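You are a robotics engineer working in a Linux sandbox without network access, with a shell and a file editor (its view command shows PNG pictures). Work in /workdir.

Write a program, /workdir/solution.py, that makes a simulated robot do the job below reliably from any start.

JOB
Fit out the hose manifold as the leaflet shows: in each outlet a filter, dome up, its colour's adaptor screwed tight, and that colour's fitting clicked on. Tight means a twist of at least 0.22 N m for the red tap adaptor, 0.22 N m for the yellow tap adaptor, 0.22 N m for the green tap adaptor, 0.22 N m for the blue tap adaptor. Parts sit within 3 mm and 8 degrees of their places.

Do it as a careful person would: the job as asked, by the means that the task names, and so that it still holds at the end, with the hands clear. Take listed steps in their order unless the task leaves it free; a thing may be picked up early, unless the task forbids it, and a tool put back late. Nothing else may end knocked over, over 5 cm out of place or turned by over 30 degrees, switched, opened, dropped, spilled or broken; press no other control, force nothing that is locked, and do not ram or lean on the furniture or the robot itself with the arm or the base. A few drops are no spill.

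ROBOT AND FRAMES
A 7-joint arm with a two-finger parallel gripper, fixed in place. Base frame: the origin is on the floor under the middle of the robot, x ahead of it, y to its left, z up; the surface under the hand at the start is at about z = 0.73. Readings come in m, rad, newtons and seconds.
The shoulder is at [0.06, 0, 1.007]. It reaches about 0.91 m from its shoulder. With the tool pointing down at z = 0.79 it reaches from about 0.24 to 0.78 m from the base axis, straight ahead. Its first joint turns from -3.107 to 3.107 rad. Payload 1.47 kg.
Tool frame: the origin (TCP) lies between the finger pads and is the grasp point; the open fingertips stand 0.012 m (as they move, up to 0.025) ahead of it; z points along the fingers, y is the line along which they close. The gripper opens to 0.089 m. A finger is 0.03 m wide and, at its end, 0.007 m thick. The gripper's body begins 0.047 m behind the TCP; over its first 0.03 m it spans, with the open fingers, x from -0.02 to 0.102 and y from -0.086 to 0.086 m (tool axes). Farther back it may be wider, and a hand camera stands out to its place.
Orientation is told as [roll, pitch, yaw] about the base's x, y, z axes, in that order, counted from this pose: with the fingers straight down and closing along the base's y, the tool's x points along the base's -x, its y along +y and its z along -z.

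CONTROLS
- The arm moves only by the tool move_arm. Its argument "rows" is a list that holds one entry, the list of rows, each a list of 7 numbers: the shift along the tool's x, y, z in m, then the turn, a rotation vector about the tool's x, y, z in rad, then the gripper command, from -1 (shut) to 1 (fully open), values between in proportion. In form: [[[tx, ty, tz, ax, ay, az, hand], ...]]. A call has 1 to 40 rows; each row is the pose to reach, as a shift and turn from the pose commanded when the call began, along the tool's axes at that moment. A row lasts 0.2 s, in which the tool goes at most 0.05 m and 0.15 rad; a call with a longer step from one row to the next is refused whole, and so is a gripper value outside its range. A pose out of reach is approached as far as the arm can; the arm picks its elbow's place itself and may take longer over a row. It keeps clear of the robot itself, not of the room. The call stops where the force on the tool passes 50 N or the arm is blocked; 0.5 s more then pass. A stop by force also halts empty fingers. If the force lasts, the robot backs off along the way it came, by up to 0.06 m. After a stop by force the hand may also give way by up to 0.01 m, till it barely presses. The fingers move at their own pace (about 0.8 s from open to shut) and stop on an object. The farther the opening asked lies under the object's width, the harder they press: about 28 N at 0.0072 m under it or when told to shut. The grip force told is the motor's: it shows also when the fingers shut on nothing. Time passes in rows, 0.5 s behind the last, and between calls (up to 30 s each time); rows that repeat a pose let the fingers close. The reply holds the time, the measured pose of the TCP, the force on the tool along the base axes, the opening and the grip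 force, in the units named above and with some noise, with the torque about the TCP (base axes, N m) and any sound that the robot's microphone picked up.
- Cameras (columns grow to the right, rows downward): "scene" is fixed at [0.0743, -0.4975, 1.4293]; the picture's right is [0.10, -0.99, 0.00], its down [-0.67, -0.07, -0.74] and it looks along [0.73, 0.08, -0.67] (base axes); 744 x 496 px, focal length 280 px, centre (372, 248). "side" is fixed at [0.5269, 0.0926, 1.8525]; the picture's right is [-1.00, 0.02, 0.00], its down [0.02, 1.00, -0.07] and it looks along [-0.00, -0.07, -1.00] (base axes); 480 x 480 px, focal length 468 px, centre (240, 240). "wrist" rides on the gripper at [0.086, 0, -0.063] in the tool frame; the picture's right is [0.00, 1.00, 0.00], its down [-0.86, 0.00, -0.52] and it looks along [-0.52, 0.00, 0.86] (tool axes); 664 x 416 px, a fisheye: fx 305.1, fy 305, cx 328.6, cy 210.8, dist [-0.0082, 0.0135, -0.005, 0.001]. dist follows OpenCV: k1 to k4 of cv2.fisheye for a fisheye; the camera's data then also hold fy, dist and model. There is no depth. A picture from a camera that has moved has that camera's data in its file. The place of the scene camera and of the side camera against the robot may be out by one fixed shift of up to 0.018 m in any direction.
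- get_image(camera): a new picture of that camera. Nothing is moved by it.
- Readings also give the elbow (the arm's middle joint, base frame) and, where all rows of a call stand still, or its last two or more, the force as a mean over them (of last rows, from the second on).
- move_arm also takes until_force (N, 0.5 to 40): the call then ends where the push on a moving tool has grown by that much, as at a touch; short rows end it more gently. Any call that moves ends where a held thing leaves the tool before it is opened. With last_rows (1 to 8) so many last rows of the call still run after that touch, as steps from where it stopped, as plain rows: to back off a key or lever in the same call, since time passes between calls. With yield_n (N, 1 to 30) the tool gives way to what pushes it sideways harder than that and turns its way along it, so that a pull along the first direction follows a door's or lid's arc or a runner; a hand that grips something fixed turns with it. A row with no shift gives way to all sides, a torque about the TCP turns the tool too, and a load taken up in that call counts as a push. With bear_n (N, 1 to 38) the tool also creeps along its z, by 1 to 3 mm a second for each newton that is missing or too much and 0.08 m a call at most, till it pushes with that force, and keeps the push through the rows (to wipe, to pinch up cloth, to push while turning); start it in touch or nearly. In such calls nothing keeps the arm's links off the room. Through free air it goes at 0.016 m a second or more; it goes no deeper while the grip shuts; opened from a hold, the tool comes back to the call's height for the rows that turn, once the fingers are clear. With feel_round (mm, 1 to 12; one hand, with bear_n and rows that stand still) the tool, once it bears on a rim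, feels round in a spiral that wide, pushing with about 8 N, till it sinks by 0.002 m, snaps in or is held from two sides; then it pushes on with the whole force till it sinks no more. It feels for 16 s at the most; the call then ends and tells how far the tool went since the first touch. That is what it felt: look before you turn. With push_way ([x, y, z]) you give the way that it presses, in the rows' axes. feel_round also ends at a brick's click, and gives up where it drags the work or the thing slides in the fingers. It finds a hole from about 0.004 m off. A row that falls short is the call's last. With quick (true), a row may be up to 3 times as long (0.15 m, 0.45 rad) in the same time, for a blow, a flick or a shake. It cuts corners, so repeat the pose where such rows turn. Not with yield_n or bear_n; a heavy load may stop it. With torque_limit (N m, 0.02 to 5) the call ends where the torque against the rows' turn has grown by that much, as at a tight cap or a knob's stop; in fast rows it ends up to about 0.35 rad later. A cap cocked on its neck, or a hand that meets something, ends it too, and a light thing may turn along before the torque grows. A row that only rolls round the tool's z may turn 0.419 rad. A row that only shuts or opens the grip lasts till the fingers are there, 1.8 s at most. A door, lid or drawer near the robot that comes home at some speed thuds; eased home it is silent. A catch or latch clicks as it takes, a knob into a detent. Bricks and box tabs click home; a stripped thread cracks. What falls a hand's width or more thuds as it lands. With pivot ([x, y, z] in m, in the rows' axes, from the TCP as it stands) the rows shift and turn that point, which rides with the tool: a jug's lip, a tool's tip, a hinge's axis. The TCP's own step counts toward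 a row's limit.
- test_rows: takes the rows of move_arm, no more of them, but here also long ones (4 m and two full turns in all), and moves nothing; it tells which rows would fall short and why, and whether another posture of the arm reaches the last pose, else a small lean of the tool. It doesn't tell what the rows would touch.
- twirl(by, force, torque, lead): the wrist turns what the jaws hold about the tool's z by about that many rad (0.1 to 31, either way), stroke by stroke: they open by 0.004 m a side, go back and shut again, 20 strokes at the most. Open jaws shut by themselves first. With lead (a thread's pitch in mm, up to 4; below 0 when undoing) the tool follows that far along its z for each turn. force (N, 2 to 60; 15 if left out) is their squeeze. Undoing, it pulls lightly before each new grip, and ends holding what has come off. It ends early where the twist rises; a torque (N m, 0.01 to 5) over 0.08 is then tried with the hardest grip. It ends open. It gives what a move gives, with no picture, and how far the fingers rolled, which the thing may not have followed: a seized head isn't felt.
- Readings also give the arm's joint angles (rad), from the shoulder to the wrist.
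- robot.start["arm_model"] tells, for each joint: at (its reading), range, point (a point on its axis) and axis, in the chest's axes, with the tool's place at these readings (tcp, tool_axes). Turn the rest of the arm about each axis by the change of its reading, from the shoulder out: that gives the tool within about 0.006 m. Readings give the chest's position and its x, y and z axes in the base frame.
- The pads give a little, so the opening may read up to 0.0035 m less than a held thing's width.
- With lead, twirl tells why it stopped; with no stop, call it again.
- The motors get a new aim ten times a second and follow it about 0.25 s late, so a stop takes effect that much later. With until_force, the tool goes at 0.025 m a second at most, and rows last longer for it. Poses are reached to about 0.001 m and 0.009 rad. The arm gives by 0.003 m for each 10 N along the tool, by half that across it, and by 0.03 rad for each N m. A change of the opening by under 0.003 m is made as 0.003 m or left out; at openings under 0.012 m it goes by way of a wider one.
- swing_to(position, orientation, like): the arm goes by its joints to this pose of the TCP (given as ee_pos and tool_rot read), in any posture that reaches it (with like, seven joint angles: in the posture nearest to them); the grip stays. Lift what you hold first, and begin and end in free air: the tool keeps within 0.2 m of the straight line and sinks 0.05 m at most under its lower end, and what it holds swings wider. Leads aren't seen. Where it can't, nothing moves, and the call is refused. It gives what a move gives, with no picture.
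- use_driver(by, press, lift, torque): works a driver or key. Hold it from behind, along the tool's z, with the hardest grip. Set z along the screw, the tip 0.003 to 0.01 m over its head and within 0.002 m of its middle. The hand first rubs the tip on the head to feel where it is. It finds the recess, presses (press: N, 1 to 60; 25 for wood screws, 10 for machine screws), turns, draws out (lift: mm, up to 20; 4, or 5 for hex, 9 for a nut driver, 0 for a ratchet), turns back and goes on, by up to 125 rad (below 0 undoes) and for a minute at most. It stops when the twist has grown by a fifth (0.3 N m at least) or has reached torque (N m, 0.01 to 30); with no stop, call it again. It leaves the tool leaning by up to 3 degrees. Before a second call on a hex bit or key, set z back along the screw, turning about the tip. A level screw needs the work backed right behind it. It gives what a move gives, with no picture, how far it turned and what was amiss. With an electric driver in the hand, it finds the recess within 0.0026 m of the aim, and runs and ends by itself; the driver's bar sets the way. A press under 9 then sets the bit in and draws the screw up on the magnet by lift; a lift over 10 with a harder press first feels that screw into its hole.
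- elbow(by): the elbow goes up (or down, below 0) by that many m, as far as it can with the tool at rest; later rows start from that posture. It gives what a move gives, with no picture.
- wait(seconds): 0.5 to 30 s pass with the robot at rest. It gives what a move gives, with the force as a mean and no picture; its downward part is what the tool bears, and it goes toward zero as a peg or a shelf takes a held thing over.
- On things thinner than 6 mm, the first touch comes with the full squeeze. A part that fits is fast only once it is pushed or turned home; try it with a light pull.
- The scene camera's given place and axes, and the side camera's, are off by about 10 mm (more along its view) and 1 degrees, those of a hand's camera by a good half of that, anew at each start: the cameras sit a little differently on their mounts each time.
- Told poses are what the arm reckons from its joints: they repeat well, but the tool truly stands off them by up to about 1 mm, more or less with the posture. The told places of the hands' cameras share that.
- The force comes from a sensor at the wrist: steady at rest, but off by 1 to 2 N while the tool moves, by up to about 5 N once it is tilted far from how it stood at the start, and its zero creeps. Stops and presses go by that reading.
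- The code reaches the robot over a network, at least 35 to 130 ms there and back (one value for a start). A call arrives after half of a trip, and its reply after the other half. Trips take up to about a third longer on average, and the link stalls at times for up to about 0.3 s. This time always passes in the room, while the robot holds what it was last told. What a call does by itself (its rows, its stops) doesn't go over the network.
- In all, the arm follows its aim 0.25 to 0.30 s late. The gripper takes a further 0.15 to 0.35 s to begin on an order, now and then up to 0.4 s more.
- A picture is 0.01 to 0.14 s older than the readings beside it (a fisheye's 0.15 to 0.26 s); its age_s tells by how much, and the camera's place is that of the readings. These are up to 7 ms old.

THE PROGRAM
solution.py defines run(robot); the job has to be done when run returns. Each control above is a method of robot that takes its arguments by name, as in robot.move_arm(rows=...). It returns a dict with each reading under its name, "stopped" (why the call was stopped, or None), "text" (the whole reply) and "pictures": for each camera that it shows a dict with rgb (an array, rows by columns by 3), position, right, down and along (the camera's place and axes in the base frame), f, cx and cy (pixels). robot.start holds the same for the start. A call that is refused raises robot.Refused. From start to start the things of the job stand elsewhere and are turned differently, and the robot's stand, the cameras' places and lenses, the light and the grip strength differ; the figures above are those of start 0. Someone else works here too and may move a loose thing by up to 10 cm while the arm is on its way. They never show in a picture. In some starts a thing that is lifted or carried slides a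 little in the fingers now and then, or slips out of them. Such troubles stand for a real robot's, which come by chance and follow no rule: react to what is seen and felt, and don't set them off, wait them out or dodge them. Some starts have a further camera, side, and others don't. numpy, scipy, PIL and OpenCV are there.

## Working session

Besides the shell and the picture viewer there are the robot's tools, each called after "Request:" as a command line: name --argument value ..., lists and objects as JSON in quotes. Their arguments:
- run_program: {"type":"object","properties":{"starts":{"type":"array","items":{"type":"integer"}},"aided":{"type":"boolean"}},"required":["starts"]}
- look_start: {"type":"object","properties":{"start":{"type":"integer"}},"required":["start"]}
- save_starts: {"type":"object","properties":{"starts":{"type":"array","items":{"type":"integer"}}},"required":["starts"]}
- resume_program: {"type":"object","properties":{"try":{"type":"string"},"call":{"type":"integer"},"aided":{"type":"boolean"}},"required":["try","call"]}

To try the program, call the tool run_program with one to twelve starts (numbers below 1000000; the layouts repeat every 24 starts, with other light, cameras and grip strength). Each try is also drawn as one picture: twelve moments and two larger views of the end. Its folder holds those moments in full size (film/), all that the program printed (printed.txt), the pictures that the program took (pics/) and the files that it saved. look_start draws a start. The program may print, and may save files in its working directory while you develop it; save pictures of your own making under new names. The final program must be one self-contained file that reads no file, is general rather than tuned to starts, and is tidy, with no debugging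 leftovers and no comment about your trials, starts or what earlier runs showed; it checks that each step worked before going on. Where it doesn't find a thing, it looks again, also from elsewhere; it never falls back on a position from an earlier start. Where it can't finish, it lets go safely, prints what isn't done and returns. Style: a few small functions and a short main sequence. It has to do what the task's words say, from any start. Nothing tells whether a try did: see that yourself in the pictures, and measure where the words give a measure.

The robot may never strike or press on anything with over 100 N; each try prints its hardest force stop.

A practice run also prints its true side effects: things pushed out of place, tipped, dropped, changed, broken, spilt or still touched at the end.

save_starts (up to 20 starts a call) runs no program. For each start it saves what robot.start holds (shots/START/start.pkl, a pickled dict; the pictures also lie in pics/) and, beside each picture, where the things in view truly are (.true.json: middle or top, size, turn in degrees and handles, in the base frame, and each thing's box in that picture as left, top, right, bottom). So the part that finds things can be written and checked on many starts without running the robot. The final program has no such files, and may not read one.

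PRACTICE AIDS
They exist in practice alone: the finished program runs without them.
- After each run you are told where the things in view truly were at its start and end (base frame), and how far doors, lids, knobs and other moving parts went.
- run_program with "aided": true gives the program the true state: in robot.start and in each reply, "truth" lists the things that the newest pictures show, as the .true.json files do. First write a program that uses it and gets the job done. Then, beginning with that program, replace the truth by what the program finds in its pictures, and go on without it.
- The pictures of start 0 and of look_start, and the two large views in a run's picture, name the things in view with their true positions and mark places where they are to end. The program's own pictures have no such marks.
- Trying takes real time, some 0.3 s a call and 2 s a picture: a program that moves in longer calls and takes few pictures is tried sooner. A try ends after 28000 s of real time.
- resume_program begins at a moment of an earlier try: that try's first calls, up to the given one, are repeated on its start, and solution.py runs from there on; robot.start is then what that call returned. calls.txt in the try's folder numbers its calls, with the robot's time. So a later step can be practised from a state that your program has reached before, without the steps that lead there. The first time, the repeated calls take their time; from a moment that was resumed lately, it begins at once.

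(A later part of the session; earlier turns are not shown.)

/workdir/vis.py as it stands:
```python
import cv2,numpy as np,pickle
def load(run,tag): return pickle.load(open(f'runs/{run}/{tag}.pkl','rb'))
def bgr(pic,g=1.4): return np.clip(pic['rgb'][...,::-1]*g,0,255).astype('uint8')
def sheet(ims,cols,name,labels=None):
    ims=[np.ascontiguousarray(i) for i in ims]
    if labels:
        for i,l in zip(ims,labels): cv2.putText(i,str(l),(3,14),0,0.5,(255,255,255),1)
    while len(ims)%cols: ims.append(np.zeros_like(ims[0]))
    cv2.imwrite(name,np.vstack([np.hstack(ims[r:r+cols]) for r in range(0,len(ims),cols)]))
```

Request:
run_program --starts '[9612,9613,9614,9615,9616,9617,9618,9619,9620,9621,9622,9623]'

```text
start 9612: the program ran to its end; ended at 1935 s after 880 calls; force stops 0; side effects: none; picture: runs/037_start9612/film.png
truly, at the start (base frame, m): hose manifold middle [0.503, -0.009, 0.771], turned 105.0 degrees; filter washer middle [0.663, 0.229, 0.749], turned 136.0 degrees; filter washer middle [0.743, -0.11, 0.749], turned -79.0 degrees; filter washer middle [0.787, -0.349, 0.744], turned -126.0 degrees; filter washer middle [0.582, -0.294, 0.749], turned -91.0 degrees; red tap adaptor middle [0.727, -0.209, 0.76], turned 146.0 degrees; red hose coupler middle [0.662, 0.056, 0.758], turned 81.0 degrees; yellow tap adaptor middle [0.763, 0.155, 0.76], turned 57.0 degrees; yellow drip reducer middle [0.526, -0.282, 0.758], turned -140.0 degrees; green tap adaptor middle [0.739, 0.019, 0.76], turned 154.0 degrees; green end stop middle [0.662, 0.306, 0.758], turned 42.0 degrees; blue tap adaptor middle [0.653, -0.11, 0.76], turned 109.0 degrees; blue hose coupler middle [0.629, -0.31, 0.758], turned 100.0 degrees
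truly, at the end (base frame, m): hose manifold middle [0.518, -0.008, 0.771], turned 99.0 degrees; filter washer middle [0.524, -0.041, 0.795], turned 127.0 degrees; filter washer middle [0.512, 0.028, 0.795], turned -27.0 degrees; filter washer middle [0.501, 0.097, 0.795], turned -37.0 degrees; filter washer middle [0.534, -0.11, 0.795], turned -52.0 degrees; red tap adaptor middle [0.535, -0.11, 0.814], turned 79.0 degrees; red hose coupler middle [0.535, -0.11, 0.842], turned -99.0 degrees; yellow tap adaptor middle [0.524, -0.041, 0.814], turned 50.0 degrees; yellow drip reducer middle [0.524, -0.041, 0.843], turned -80.0 degrees; green tap adaptor middle [0.512, 0.028, 0.814], turned 76.0 degrees; green end stop middle [0.512, 0.028, 0.833], turned 27.0 degrees; blue tap adaptor middle [0.501, 0.097, 0.814], turned -117.0 degrees; blue hose coupler middle [0.501, 0.097, 0.842], turned 87.0 degrees; hose manifold board middle [0.625, -0.067, 0.736], turned -91.0 degrees
All four outlets are fitted out.

start 9613: the program ran to its end; ended at 1773 s after 777 calls; force stops 0; side effects: none; picture: runs/037_start9613/film.png
truly, at the start (base frame, m): hose manifold middle [0.491, -0.162, 0.771], turned -96.0 degrees; filter washer middle [0.624, 0.248, 0.749], turned 82.0 degrees; filter washer middle [0.65, 0.009, 0.749], turned -127.0 degrees; filter washer middle [0.654, 0.058, 0.749], turned -114.0 degrees; filter washer middle [0.725, 0.05, 0.749], turned -97.0 degrees; red tap adaptor middle [0.658, -0.137, 0.76], turned 128.0 degrees; red hose coupler middle [0.667, 0.343, 0.758], turned -111.0 degrees; yellow tap adaptor middle [0.489, 0.048, 0.76], turned -60.0 degrees; yellow drip reducer middle [0.639, -0.304, 0.758], turned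 137.0 degrees; green tap adaptor middle [0.706, -0.248, 0.76], turned -104.0 degrees; green end stop middle [0.568, 0.091, 0.758], turned -43.0 degrees; blue tap adaptor middle [0.514, 0.204, 0.76], turned 125.0 degrees; blue hose coupler middle [0.76, -0.338, 0.752], turned 53.0 degrees; hose manifold board middle [0.575, -0.005, 0.736], turned -89.0 degrees
truly, at the end (base frame, m): hose manifold middle [0.491, -0.162, 0.771], turned -96.0 degrees; filter washer middle [0.486, -0.198, 0.795], turned -129.0 degrees; filter washer middle [0.502, -0.06, 0.795], turned -130.0 degrees; filter washer middle [0.495, -0.129, 0.795], turned -129.0 degrees; filter washer middle [0.478, -0.268, 0.795], turned 73.0 degrees; red tap adaptor middle [0.502, -0.059, 0.814], turned 59.0 degrees; red hose coupler middle [0.502, -0.059, 0.842], turned 77.0 degrees; yellow tap adaptor middle [0.494, -0.129, 0.814], turned 31.0 degrees; yellow drip reducer middle [0.494, -0.129, 0.843], turned 91.0 degrees; green tap adaptor middle [0.487, -0.199, 0.814], turned 70.0 degrees; green end stop middle [0.487, -0.199, 0.833], turned 121.0 degrees; blue tap adaptor middle [0.479, -0.268, 0.814], turned -180.0 degrees; blue hose coupler middle [0.479, -0.268, 0.842], turned -81.0 degrees; hose manifold board middle [0.575, -0.005, 0.736], turned -89.0 degrees
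All four outlets are fitted out.

start 9614: the program ran to its end; ended at 1927 s after 867 calls; force stops 0; side effects: none; picture: runs/037_start9614/film.png
truly, at the start (base frame, m): hose manifold middle [0.465, -0.065, 0.771], turned -159.0 degrees; filter washer middle [0.471, 0.091, 0.749], turned -130.0 degrees; filter washer middle [0.66, 0.347, 0.749], turned -50.0 degrees; filter washer middle [0.693, -0.165, 0.749], turned 114.0 degrees; filter washer middle [0.743, -0.044, 0.749], turned 93.0 degrees; red tap adaptor middle [0.837, -0.256, 0.747], turned -22.0 degrees; red hose coupler middle [0.692, 0.079, 0.758], turned 121.0 degrees; yellow tap adaptor middle [0.724, 0.274, 0.76], turned 106.0 degrees; yellow drip reducer middle [0.575, -0.344, 0.758], turned -130.0 degrees; green tap adaptor middle [0.76, -0.201, 0.76], turned -119.0 degrees; green end stop middle [0.58, 0.098, 0.758], turned -46.0 degrees; blue tap adaptor middle [0.535, 0.215, 0.76], turned 154.0 degrees; blue hose coupler middle [0.573, -0.263, 0.758], turned -141.0 degrees; hose manifold board middle [0.619, -0.018, 0.736], turned -88.0 degrees
truly, at the end (base frame, m): hose manifold middle [0.571, -0.103, 0.771], turned -129.0 degrees; filter washer middle [0.637, -0.023, 0.795], turned -4.0 degrees; filter washer middle [0.504, -0.186, 0.795], turned 61.0 degrees; filter washer middle [0.592, -0.077, 0.795], turned -95.0 degrees; filter washer middle [0.548, -0.132, 0.795], turned -120.0 degrees; red tap adaptor middle [0.636, -0.023, 0.814], turned -170.0 degrees; red hose coupler middle [0.636, -0.023, 0.842], turned 11.0 degrees; yellow tap adaptor middle [0.592, -0.078, 0.814], turned -8.0 degrees; yellow drip reducer middle [0.592, -0.078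, 0.843], turned 16.0 degrees; green tap adaptor middle [0.547, -0.132, 0.814], turned -151.0 degrees; green end stop middle [0.547, -0.132, 0.833], turned 84.0 degrees; blue tap adaptor middle [0.503, -0.186, 0.814], turned 30.0 degrees; blue hose coupler middle [0.503, -0.186, 0.842], turned 39.0 degrees; hose manifold board middle [0.619, -0.018, 0.736], turned -88.0 degrees
All four outlets are fitted out.

start 9615: the program ran to its end; ended at 1894 s after 878 calls; force stops 0; side effects: none; picture: runs/037_start9615/film.png
truly, at the start (base frame, m): hose manifold middle [0.556, 0.053, 0.771], turned -89.0 degrees; filter washer middle [0.715, -0.113, 0.749], turned 132.0 degrees; filter washer middle [0.661, 0.243, 0.749], turned -174.0 degrees; filter washer middle [0.767, -0.044, 0.749], turned 92.0 degrees; filter washer middle [0.467, 0.08, 0.749], turned -35.0 degrees; red tap adaptor middle [0.733, 0.045, 0.76], turned 144.0 degrees; red hose coupler middle [0.723, 0.211, 0.758], turned 99.0 degrees; yellow tap adaptor middle [0.647, 0.343, 0.76], turned -146.0 degrees; yellow drip reducer middle [0.552, -0.194, 0.758], turned -103.0 degrees; green tap adaptor middle [0.741, -0.294, 0.76], turned -177.0 degrees; green end stop middle [0.567, 0.375, 0.758], turned 39.0 degrees; blue tap adaptor middle [0.752, 0.369, 0.76], turned 125.0 degrees; blue hose coupler middle [0.569, -0.25, 0.758], turned -2.0 degrees
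truly, at the end (base frame, m): hose manifold middle [0.555, 0.053, 0.771], turned -89.0 degrees; filter washer middle [0.556, 0.017, 0.795], turned 145.0 degrees; filter washer middle [0.555, 0.087, 0.795], turned 168.0 degrees; filter washer middle [0.556, -0.053, 0.795], turned 34.0 degrees; filter washer middle [0.554, 0.156, 0.795], turned 135.0 degrees; red tap adaptor middle [0.554, 0.156, 0.814], turned 50.0 degrees; red hose coupler middle [0.554, 0.156, 0.842], turned 74.0 degrees; yellow tap adaptor middle [0.555, 0.086, 0.814], turned 80.0 degrees; yellow drip reducer middle [0.555, 0.086, 0.843], turned 86.0 degrees; green tap adaptor middle [0.555, 0.016, 0.814], turned -114.0 degrees; green end stop middle [0.555, 0.016, 0.833], turned 6.0 degrees; blue tap adaptor middle [0.556, -0.054, 0.814], turned -143.0 degrees; blue hose coupler middle [0.556, -0.054, 0.842], turned 70.0 degrees; hose manifold board middle [0.626, 0.051, 0.736], turned -89.0 degrees
filter of the red outlet: the filter is not at its place
reducer of the yellow outlet: the yellow reducer has moved
All four outlets are fitted out.

start 9616: the program ran to its end; ended at 1709 s after 743 calls; force stops 0; side effects: none; picture: runs/037_start9616/film.png
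truly, at the start (base frame, m): hose manifold middle [0.546, 0.037, 0.771], turned -93.0 degrees; filter washer middle [0.464, 0.035, 0.749], turned 116.0 degrees; filter washer middle [0.625, 0.05, 0.749], turned 60.0 degrees; filter washer middle [0.621, -0.083, 0.749], turned 25.0 degrees; filter washer middle [0.696, 0.14, 0.749], turned -115.0 degrees; red tap adaptor middle [0.749, -0.325, 0.76], turned -102.0 degrees; red hose coupler middle [0.658, 0.342, 0.758], turned -121.0 degrees; yellow tap adaptor middle [0.578, 0.259, 0.76], turned -121.0 degrees; yellow drip reducer middle [0.69, -0.081, 0.758], turned -138.0 degrees; green tap adaptor middle [0.685, -0.323, 0.76], turned 168.0 degrees; green end stop middle [0.777, 0.382, 0.758], turned 103.0 degrees; blue tap adaptor middle [0.57, 0.331, 0.76], turned -123.0 degrees; blue hose coupler middle [0.503, -0.167, 0.758], turned -57.0 degrees; hose manifold board middle [0.616, 0.031, 0.736], turned -93.0 degrees
truly, at the end (base frame, m): hose manifold middle [0.546, 0.037, 0.771], turned -93.0 degrees; filter washer middle [0.552, 0.139, 0.795], turned -83.0 degrees; filter washer middle [0.544, -0.001, 0.795], turned 53.0 degrees; filter washer middle [0.549, 0.069, 0.795], turned 30.0 degrees; filter washer middle [0.54, -0.071, 0.795], turned -127.0 degrees; red tap adaptor middle [0.552, 0.139, 0.814], turned 65.0 degrees; red hose coupler middle [0.552, 0.139, 0.842], turned -80.0 degrees; yellow tap adaptor middle [0.548, 0.07, 0.814], turned 72.0 degrees; yellow drip reducer middle [0.548, 0.07, 0.843], turned -98.0 degrees; green tap adaptor middle [0.544, 0.0, 0.814], turned 83.0 degrees; green end stop middle [0.544, 0.0, 0.833], turned 82.0 degrees; blue tap adaptor middle [0.54, -0.07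, 0.814], turned -115.0 degrees; blue hose coupler middle [0.54, -0.07, 0.842], turned 74.0 degrees; hose manifold board middle [0.616, 0.031, 0.736], turned -93.0 degrees
All four outlets are fitted out.

start 9617: the program ran to its end; ended at 1828 s after 811 calls; force stops 0; side effects: none; picture: runs/037_start9617/film.png
truly, at the start (base frame, m): hose manifold middle [0.469, 0.081, 0.771], turned 90.0 degrees; filter washer middle [0.549, -0.107, 0.749], turned -149.0 degrees; filter washer middle [0.747, -0.05, 0.749], turned -98.0 degrees; filter washer middle [0.672, -0.276, 0.749], turned -17.0 degrees; filter washer middle [0.696, 0.084, 0.749], turned 61.0 degrees; red tap adaptor middle [0.558, -0.172, 0.76], turned -146.0 degrees; red hose coupler middle [0.543, 0.267, 0.758], turned -141.0 degrees; yellow tap adaptor middle [0.661, 0.445, 0.76], turned 174.0 degrees; yellow drip reducer middle [0.793, -0.262, 0.758], turned 108.0 degrees; green tap adaptor middle [0.761, -0.19, 0.76], turned 157.0 degrees; green end stop middle [0.613, 0.212, 0.758], turned 171.0 degrees; blue tap adaptor middle [0.681, 0.234, 0.76], turned 96.0 degrees; blue hose coupler middle [0.59, -0.26, 0.758], turned 96.0 degrees; hose manifold board middle [0.599, 0.048, 0.736], turned -85.0 degrees
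truly, at the end (base frame, m): hose manifold middle [0.469, 0.081, 0.771], turned 90.0 degrees; filter washer middle [0.471, -0.022, 0.795], turned -139.0 degrees; filter washer middle [0.469, 0.188, 0.795], turned -101.0 degrees; filter washer middle [0.469, 0.118, 0.795], turned 10.0 degrees; filter washer middle [0.47, 0.048, 0.795], turned 56.0 degrees; red tap adaptor middle [0.47, -0.022, 0.814], turned -110.0 degrees; red hose coupler middle [0.47, -0.022, 0.842], turned 102.0 degrees; yellow tap adaptor middle [0.469, 0.048, 0.814], turned 75.0 degrees; yellow drip reducer middle [0.469, 0.048, 0.843], turned -92.0 degrees; green tap adaptor middle [0.469, 0.118, 0.814], turned -103.0 degrees; green end stop middle [0.469, 0.118, 0.833], turned 153.0 degrees; blue tap adaptor middle [0.469, 0.188, 0.814], turned -127.0 degrees; blue hose coupler middle [0.469, 0.188, 0.842], turned -121.0 degrees; hose manifold board middle [0.599, 0.048, 0.736], turned -85.0 degrees
filter of the blue outlet: the fingers stopped at 0.0076 instead of 0.0142
All four outlets are fitted out.

start 9618: the program ran to its end; ended at 1775 s after 825 calls; force stops 0; side effects: none; picture: runs/037_start9618/film.png
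truly, at the start (base frame, m): hose manifold middle [0.498, 0.005, 0.771], turned -114.0 degrees; filter washer middle [0.578, 0.292, 0.749], turned 104.0 degrees; filter washer middle [0.757, 0.063, 0.749], turned 100.0 degrees; filter washer middle [0.593, -0.214, 0.749], turned 72.0 degrees; filter washer middle [0.751, 0.175, 0.749], turned -66.0 degrees; red tap adaptor middle [0.742, -0.081, 0.76], turned 178.0 degrees; red hose coupler middle [0.733, 0.4, 0.758], turned -53.0 degrees; yellow tap adaptor middle [0.663, 0.311, 0.76], turned -66.0 degrees; yellow drip reducer middle [0.64, -0.081, 0.758], turned 165.0 degrees; green tap adaptor middle [0.663, -0.238, 0.76], turned 163.0 degrees; green end stop middle [0.725, 0.279, 0.758], turned 166.0 degrees; blue tap adaptor middle [0.522, 0.238, 0.76], turned -30.0 degrees; blue hose coupler middle [0.697, -0.332, 0.758], turned 81.0 degrees
truly, at the end (base frame, m): hose manifold middle [0.517, 0.005, 0.771], turned -103.0 degrees; filter washer middle [0.524, 0.037, 0.795], turned -114.0 degrees; filter washer middle [0.509, -0.031, 0.795], turned 42.0 degrees; filter washer middle [0.539, 0.106, 0.795], turned -100.0 degrees; filter washer middle [0.493, -0.099, 0.795], turned -121.0 degrees; red tap adaptor middle [0.539, 0.105, 0.814], turned -123.0 degrees; red hose coupler middle [0.539, 0.105, 0.842], turned -68.0 degrees; yellow tap adaptor middle [0.524, 0.037, 0.814], turned -96.0 degrees; yellow drip reducer middle [0.524, 0.037, 0.843], turned 77.0 degrees; green tap adaptor middle [0.509, -0.031, 0.814], turned -48.0 degrees; green end stop middle [0.509, -0.031, 0.833], turned 136.0 degrees; blue tap adaptor middle [0.493, -0.1, 0.814], turned 77.0 degrees; blue hose coupler middle [0.493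, -0.1, 0.842], turned -119.0 degrees; hose manifold board middle [0.623, 0.05, 0.736], turned -90.0 degrees
All four outlets are fitted out.

start 9619: the program ran to its end; ended at 1961 s after 891 calls; force stops 0; side effects: none; picture: runs/037_start9619/film.png
truly, at the start (base frame, m): hose manifold middle [0.466, 0.094, 0.771], turned 173.0 degrees; filter washer middle [0.67, 0.407, 0.749], turned -161.0 degrees; filter washer middle [0.695, -0.229, 0.749], turned 152.0 degrees; filter washer middle [0.727, -0.277, 0.749], turned 29.0 degrees; filter washer middle [0.655, -0.018, 0.749], turned 66.0 degrees; red tap adaptor middle [0.465, -0.083, 0.76], turned -125.0 degrees; red hose coupler middle [0.747, 0.295, 0.758], turned 72.0 degrees; yellow tap adaptor middle [0.527, 0.243, 0.76], turned -157.0 degrees; yellow drip reducer middle [0.699, -0.333, 0.758], turned 153.0 degrees; green tap adaptor middle [0.711, 0.092, 0.76], turned 172.0 degrees; green end stop middle [0.584, 0.369, 0.758], turned -128.0 degrees; blue tap adaptor middle [0.708, 0.031, 0.76], turned -164.0 degrees; blue hose coupler middle [0.731, -0.161, 0.758], turned 41.0 degrees; hose manifold board middle [0.612, 0.02, 0.736], turned -89.0 degrees
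truly, at the end (base frame, m): hose manifold middle [0.562, 0.113, 0.771], turned -132.0 degrees; filter washer middle [0.49, 0.033, 0.795], turned -69.0 degrees; filter washer middle [0.584, 0.137, 0.795], turned -53.0 degrees; filter washer middle [0.537, 0.086, 0.795], turned 170.0 degrees; filter washer middle [0.631, 0.189, 0.795], turned 147.0 degrees; red tap adaptor middle [0.631, 0.189, 0.814], turned 52.0 degrees; red hose coupler middle [0.631, 0.189, 0.842], turned -134.0 degrees; yellow tap adaptor middle [0.584, 0.137, 0.814], turned -40.0 degrees; yellow drip reducer middle [0.584, 0.137, 0.843], turned 48.0 degrees; green tap adaptor middle [0.537, 0.086, 0.814], turned -48.0 degrees; green end stop middle [0.537, 0.086, 0.833], turned -23.0 degrees; blue tap adaptor middle [0.49, 0.034, 0.814], turned 54.0 degrees; blue hose coupler middle [0.49, 0.034, 0.842], turned 25.0 degrees; hose manifold board middle [0.612, 0.02, 0.736], turned -89.0 degrees
filter of the red outlet: the hand met something on its way down to the filter
All four outlets are fitted out.

start 9620: the program ran to its end; ended at 2004 s after 909 calls; force stops 0; side effects: none; picture: runs/037_start9620/film.png
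truly, at the start (base frame, m): hose manifold middle [0.475, 0.078, 0.771], turned 124.0 degrees; filter washer middle [0.618, 0.282, 0.749], turned -123.0 degrees; filter washer middle [0.56, -0.193, 0.749], turned 90.0 degrees; filter washer middle [0.632, 0.344, 0.749], turned -165.0 degrees; filter washer middle [0.65, -0.201, 0.749], turned 37.0 degrees; red tap adaptor middle [0.649, -0.268, 0.76], turned -139.0 degrees; red hose coupler middle [0.551, 0.292, 0.758], turned 171.0 degrees; yellow tap adaptor middle [0.763, 0.157, 0.76], turned -167.0 degrees; yellow drip reducer middle [0.651, -0.125, 0.758], turned -121.0 degrees; green tap adaptor middle [0.766, -0.294, 0.76], turned -100.0 degrees; green end stop middle [0.831, 0.339, 0.746], turned -88.0 degrees; blue tap adaptor middle [0.665, -0.042, 0.76], turned 118.0 degrees; blue hose coupler middle [0.729, -0.093, 0.758], turned 24.0 degrees
truly, at the end (base frame, m): hose manifold middle [0.529, 0.061, 0.771], turned 102.0 degrees; filter washer middle [0.537, 0.028, 0.795], turned -134.0 degrees; filter washer middle [0.552, -0.04, 0.795], turned 119.0 degrees; filter washer middle [0.507, 0.166, 0.795], turned 180.0 degrees; filter washer middle [0.521, 0.098, 0.795], turned 68.0 degrees; red tap adaptor middle [0.552, -0.04, 0.814], turned 176.0 degrees; red hose coupler middle [0.552, -0.04, 0.842], turned -79.0 degrees; yellow tap adaptor middle [0.536, 0.029, 0.814], turned 66.0 degrees; yellow drip reducer middle [0.536, 0.029, 0.843], turned 126.0 degrees; green tap adaptor middle [0.521, 0.097, 0.814], turned -89.0 degrees; green end stop middle [0.521, 0.097, 0.833], turned -163.0 degrees; blue tap adaptor middle [0.506, 0.165, 0.814], turned 101.0 degrees; blue hose coupler middle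 [0.506, 0.165, 0.842], turned -64.0 degrees; hose manifold board middle [0.634, 0.068, 0.736], turned -91.0 degrees
filter of the blue outlet: the fingers stopped at 0.0080 instead of 0.0142
All four outlets are fitted out.

start 9621: the program ran to its end; ended at 1878 s after 893 calls; force stops 0; side effects: none; picture: runs/037_start9621/film.png
truly, at the start (base frame, m): hose manifold middle [0.488, 0.131, 0.771], turned 79.0 degrees; filter washer middle [0.658, 0.451, 0.749], turned 16.0 degrees; filter washer middle [0.729, 0.196, 0.749], turned -168.0 degrees; filter washer middle [0.673, 0.123, 0.749], turned -70.0 degrees; filter washer middle [0.63, 0.104, 0.749], turned 164.0 degrees; red tap adaptor middle [0.639, -0.166, 0.76], turned -117.0 degrees; red hose coupler middle [0.533, 0.5, 0.758], turned -179.0 degrees; yellow tap adaptor middle [0.606, 0.227, 0.76], turned -138.0 degrees; yellow drip reducer middle [0.733, 0.104, 0.758], turned 84.0 degrees; green tap adaptor middle [0.706, -0.057, 0.76], turned -107.0 degrees; green end stop middle [0.481, 0.404, 0.758], turned -15.0 degrees; blue tap adaptor middle [0.689, 0.367, 0.76], turned 98.0 degrees; blue hose coupler middle [0.759, -0.172, 0.758], turned -69.0 degrees; hose manifold board middle [0.59, 0.181, 0.736], turned -86.0 degrees
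truly, at the end (base frame, m): hose manifold middle [0.488, 0.131, 0.771], turned 79.0 degrees; filter washer middle [0.509, 0.235, 0.795], turned -37.0 degrees; filter washer middle [0.495, 0.167, 0.795], turned 166.0 degrees; filter washer middle [0.482, 0.098, 0.795], turned -90.0 degrees; filter washer middle [0.469, 0.03, 0.795], turned 141.0 degrees; red tap adaptor middle [0.468, 0.03, 0.814], turned 45.0 degrees; red hose coupler middle [0.468, 0.03, 0.842], turned 89.0 degrees; yellow tap adaptor middle [0.481, 0.099, 0.814], turned 58.0 degrees; yellow drip reducer middle [0.481, 0.099, 0.843], turned -101.0 degrees; green tap adaptor middle [0.495, 0.168, 0.814], turned 18.0 degrees; green end stop middle [0.495, 0.168, 0.833], turned -65.0 degrees; blue tap adaptor middle [0.508, 0.236, 0.814], turned 54.0 degrees; blue hose coupler middle [0.508, 0.236, 0.842], turned 90.0 degrees; hose manifold board middle [0.59, 0.181, 0.736], turned -86.0 degrees
adaptor of the yellow outlet: a move was stopped: the held thing left the tool; the commanded pose is now the measured one
adaptor of the green outlet: a move was stopped: the held thing left the tool; the commanded pose is now the measured one
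All four outlets are fitted out.

start 9622: the program ran to its end; ended at 2730 s after 1281 calls; force stops 0; side effects: none; picture: runs/037_start9622/film.png
truly, at the start (base frame, m): hose manifold middle [0.502, 0.122, 0.771], turned -92.0 degrees; filter washer middle [0.571, -0.091, 0.749], turned -4.0 degrees; filter washer middle [0.563, 0.357, 0.749], turned 116.0 degrees; filter washer middle [0.496, -0.15, 0.749], turned 27.0 degrees; filter washer middle [0.583, 0.212, 0.749], turned 140.0 degrees; red tap adaptor middle [0.697, -0.013, 0.76], turned -125.0 degrees; red hose coupler middle [0.675, 0.28, 0.758], turned -103.0 degrees; yellow tap adaptor middle [0.677, 0.151, 0.76], turned -100.0 degrees; yellow drip reducer middle [0.624, -0.252, 0.758], turned -101.0 degrees; green tap adaptor middle [0.684, -0.266, 0.76], turned 146.0 degrees; green end stop middle [0.548, 0.413, 0.758], turned -25.0 degrees; blue tap adaptor middle [0.717, 0.472, 0.76], turned -108.0 degrees; blue hose coupler middle [0.516, -0.098, 0.758], turned -45.0 degrees; hose manifold board middle [0.572, 0.118, 0.736], turned -92.0 degrees
truly, at the end (base frame, m): hose manifold middle [0.5, 0.121, 0.771], turned -92.0 degrees; filter washer middle [0.501, 0.154, 0.795], turned -170.0 degrees; filter washer middle [0.497, 0.014, 0.795], turned 62.0 degrees; filter washer middle [0.503, 0.225, 0.795], turned 145.0 degrees; filter washer middle [0.499, 0.085, 0.795], turned 124.0 degrees; red tap adaptor middle [0.503, 0.224, 0.814], turned -44.0 degrees; red hose coupler middle [0.503, 0.224, 0.842], turned -123.0 degrees; yellow tap adaptor middle [0.501, 0.154, 0.814], turned 57.0 degrees; yellow drip reducer middle [0.501, 0.154, 0.843], turned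 -124.0 degrees; green tap adaptor middle [0.499, 0.084, 0.814], turned 67.0 degrees; green end stop middle [0.499, 0.084, 0.833], turned -61.0 degrees; blue tap adaptor middle [0.497, 0.014, 0.814], turned 100.0 degrees; blue hose coupler middle [0.497, 0.014, 0.842], turned 76.0 degrees; hose manifold board middle [0.572, 0.118, 0.736], turned -92.0 degrees
filter of the red outlet: the hand met something on its way down to the filter
filter of the red outlet: the manifold has moved
filter of the yellow outlet: the filter is not at its place
filter of the green outlet: the filter is not at its place
filter of the blue outlet: the manifold has moved
filter of the blue outlet: the manifold has moved
adaptor of the red outlet: the red adaptor has moved
adaptor of the red outlet: the manifold has moved
coupler of the red outlet: the manifold has moved
reducer of the yellow outlet: the yellow adaptor has moved
All four outlets are fitted out.

start 9623: the program ran to its end; ended at 1828 s after 822 calls; force stops 0; side effects: none; picture: runs/037_start9623/film.png
truly, at the start (base frame, m): hose manifold middle [0.479, 0.071, 0.771], turned -162.0 degrees; filter washer middle [0.692, 0.146, 0.749], turned 179.0 degrees; filter washer middle [0.752, 0.11, 0.749], turned 83.0 degrees; filter washer middle [0.537, 0.202, 0.749], turned 80.0 degrees; filter washer middle [0.515, -0.227, 0.749], turned -81.0 degrees; red tap adaptor middle [0.672, -0.263, 0.76], turned 109.0 degrees; red hose coupler middle [0.663, 0.273, 0.758], turned 179.0 degrees; yellow tap adaptor middle [0.729, 0.062, 0.76], turned 176.0 degrees; yellow drip reducer middle [0.73, -0.386, 0.758], turned -114.0 degrees; green tap adaptor middle [0.707, -0.102, 0.76], turned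 173.0 degrees; green end stop middle [0.758, -0.024, 0.758], turned 66.0 degrees; blue tap adaptor middle [0.602, 0.267, 0.76], turned -146.0 degrees; blue hose coupler middle [0.569, -0.268, 0.758], turned 67.0 degrees; hose manifold board middle [0.622, -0.015, 0.736], turned -91.0 degrees
truly, at the end (base frame, m): hose manifold middle [0.545, 0.052, 0.771], turned -121.0 degrees; filter washer middle [0.526, 0.02, 0.795], turned -27.0 degrees; filter washer middle [0.49, -0.04, 0.795], turned -154.0 degrees; filter washer middle [0.562, 0.081, 0.795], turned -154.0 degrees; filter washer middle [0.598, 0.14, 0.795], turned 93.0 degrees; red tap adaptor middle [0.598, 0.14, 0.814], turned -160.0 degrees; red hose coupler middle [0.598, 0.14, 0.842], turned 142.0 degrees; yellow tap adaptor middle [0.562, 0.08, 0.814], turned -27.0 degrees; yellow drip reducer middle [0.562, 0.08, 0.843], turned 103.0 degrees; green tap adaptor middle [0.527, 0.02, 0.814], turned 37.0 degrees; green end stop middle [0.527, 0.02, 0.833], turned -98.0 degrees; blue tap adaptor middle [0.491, -0.04, 0.814], turned -69.0 degrees; blue hose coupler middle [0.491, -0.04, 0.842], turned 42.0 degrees; hose manifold board middle [0.622, -0.015, 0.736], turned -91.0 degrees
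adaptor of the yellow outlet: the yellow adaptor has shifted in the fingers
coupler of the red outlet: a move was stopped: the held thing left the tool; the commanded pose is now the measured one
All four outlets are fitted out.
```

View /workdir/runs/037_start9622/film.png

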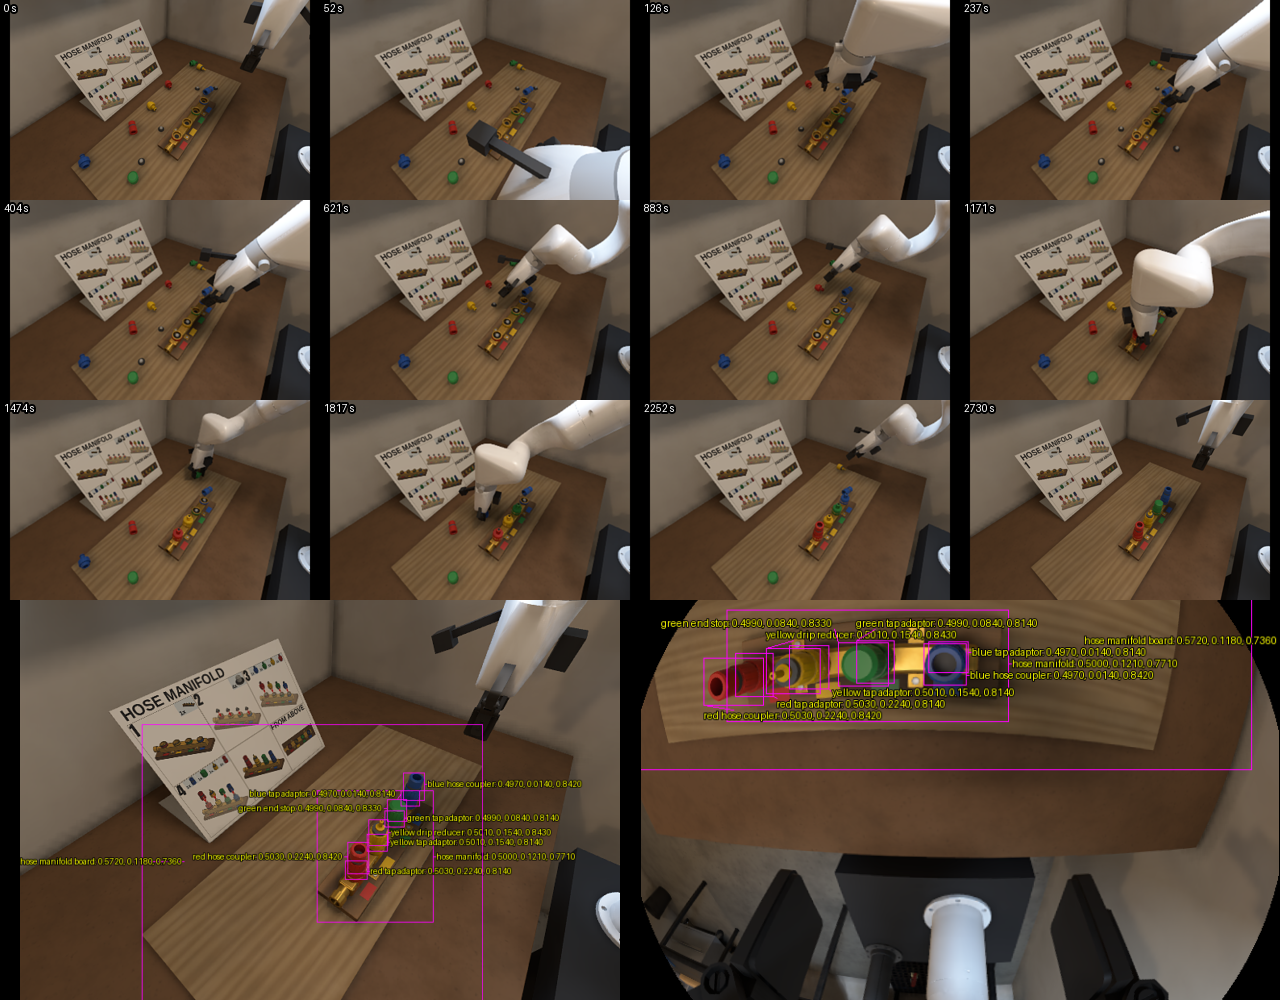

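```bash
cd /workdir && cat rp.py; cat dev.py | head -60; ls runs/037_start9622; ls runs/037_start9622/pics | wc -l; head -30 runs/037_start9622/calls.txt | cut -c1-200
```

```text
from dev import *
def pics(run):
    out={}; mount=np.zeros(6); bal=np.ones(3,'float32')
    C=np.c_[[0,1,0],unit([-0.86,0,-0.52]),CAMERA_SIGHT]
    for f in sorted(glob.glob(f'runs/{run}/pics/*wrist.json')):
        d=json.load(open(f)); d=d.get('camera',d) if isinstance(d.get('camera'),dict) else d
        d['rgb']=cv2.imread(f[:-4]+'png')[...,::-1].copy()
        R=np.c_[d['right'],d['down'],d['along']]@C.T
        out[int(f.split('/')[-1][:-11])]=View(d,mount,bal,Body(d['position']-R@CAMERA_AT,R),0.089)
    return out
from lib import *
import pickle,glob,json,time,re
from vis import sheet
np.set_printoptions(precision=4, suppress=True, linewidth=160)
def load_views(run,mount=None,only=None):
    out=[]; bal=np.ones(3,'float32')
    for f in sorted(glob.glob(f'runs/{run}/view*.pkl')):
        if only is not None and int(f[-7:-4]) not in only: continue
        d=pickle.load(open(f,'rb')); p,R=d['told']
        pic=dict(position=p,right=R[:,0],down=R[:,1],along=R[:,2],f=d['focal'][0],fy=d['focal'][1],cx=d['centre'][0]+.5,cy=d['centre'][1]+.5,dist=d['bend'][:4][::-1],rgb=cv2.imdecode(d['jpg'],1))
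        v=View(pic,d['mount'] if mount is None else mount,d.get('balance',bal),Body(*d['tool']),d['opening']); v.d=d; out.append(v)
    return out
def truth(s):
    th={}
    for f in glob.glob(f'shots/{s}/pics/*.true.json'):
        for t in json.load(open(f))['things']: th[(t['name'],tuple(t['centre']))]=t
    return list(th.values())
def draw(v,bodies=(),k=2,g=1.4,crop=None):
    im=cv2.resize(np.clip(v.rgb[...,::-1]*float(g),0,255).astype('uint8'),None,fx=k,fy=k,interpolation=cv2.INTER_CUBIC)
    for b in bodies:
        P=b.world(b.outline(b.local(v.eye.p))[0]); P=P[v.shows(P)]
        for u in v.project(P): cv2.circle(im,tuple(np.round((u+.5)*k-.5).astype(int)),1 if k>1.6 else 0,(255,0,255),-1)
    if crop is not None:
        c=(v.project(crop[0])+.5)*k; im=cv2.getRectSubPix(im,(crop[1],crop[1]),(float(c[0]),float(c[1])))
    return im
_KINDS = {k.name: k for k in (FILTER, ADAPTOR, COUPLER, REDUCER, END_STOP)}
def dec(e):
    if e[0] == 'kind': return _KINDS[e[1]]
    if e[0] == 'list': return [dec(x) for x in e[1]]
    if e[0] == 'raw': return e[1]
    o = object.__new__(globals()[e[1]]); o.__dict__.update({k: dec(v) for k, v in e[2].items()}); return o
def cp(run,name):
    s=dec(pickle.load(open(f'runs/{run}/cp_{name}.pkl','rb'))[4]); s.blocked=[]; s.laid=[]; s.leeway=0.0; s.parts=[p for p in s.parts if p is not None]; return s
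def model(s): return Kinematics(pickle.load(open(f'shots/{s}/start.pkl','rb')))
calls.txt
film
film.png
pics
printed.txt
solution.py
522
1 4.4 s swing_to
2 5.5 s wait
3 5.6 s get_image
4 7.7 s swing_to
5 8.8 s wait
6 8.9 s get_image
7 14.2 s swing_to
8 15.3 s wait
9 15.4 s get_image
10 21.8 s swing_to
11 22.9 s wait
12 23.0 s get_image
13 24.5 s swing_to
14 25.6 s wait
15 25.7 s get_image
16 27.3 s swing_to
17 28.4 s wait
18 28.5 s get_image
19 30.8 s swing_to
20 31.9 s wait
21 32.0 s get_image
22 34.1 s swing_to
23 35.2 s wait
24 35.3 s get_image
25 38.5 s swing_to
26 39.6 s wait
27 39.7 s get_image
28 41.7 s swing_to
29 42.8 s wait
30 42.9 s get_image
```

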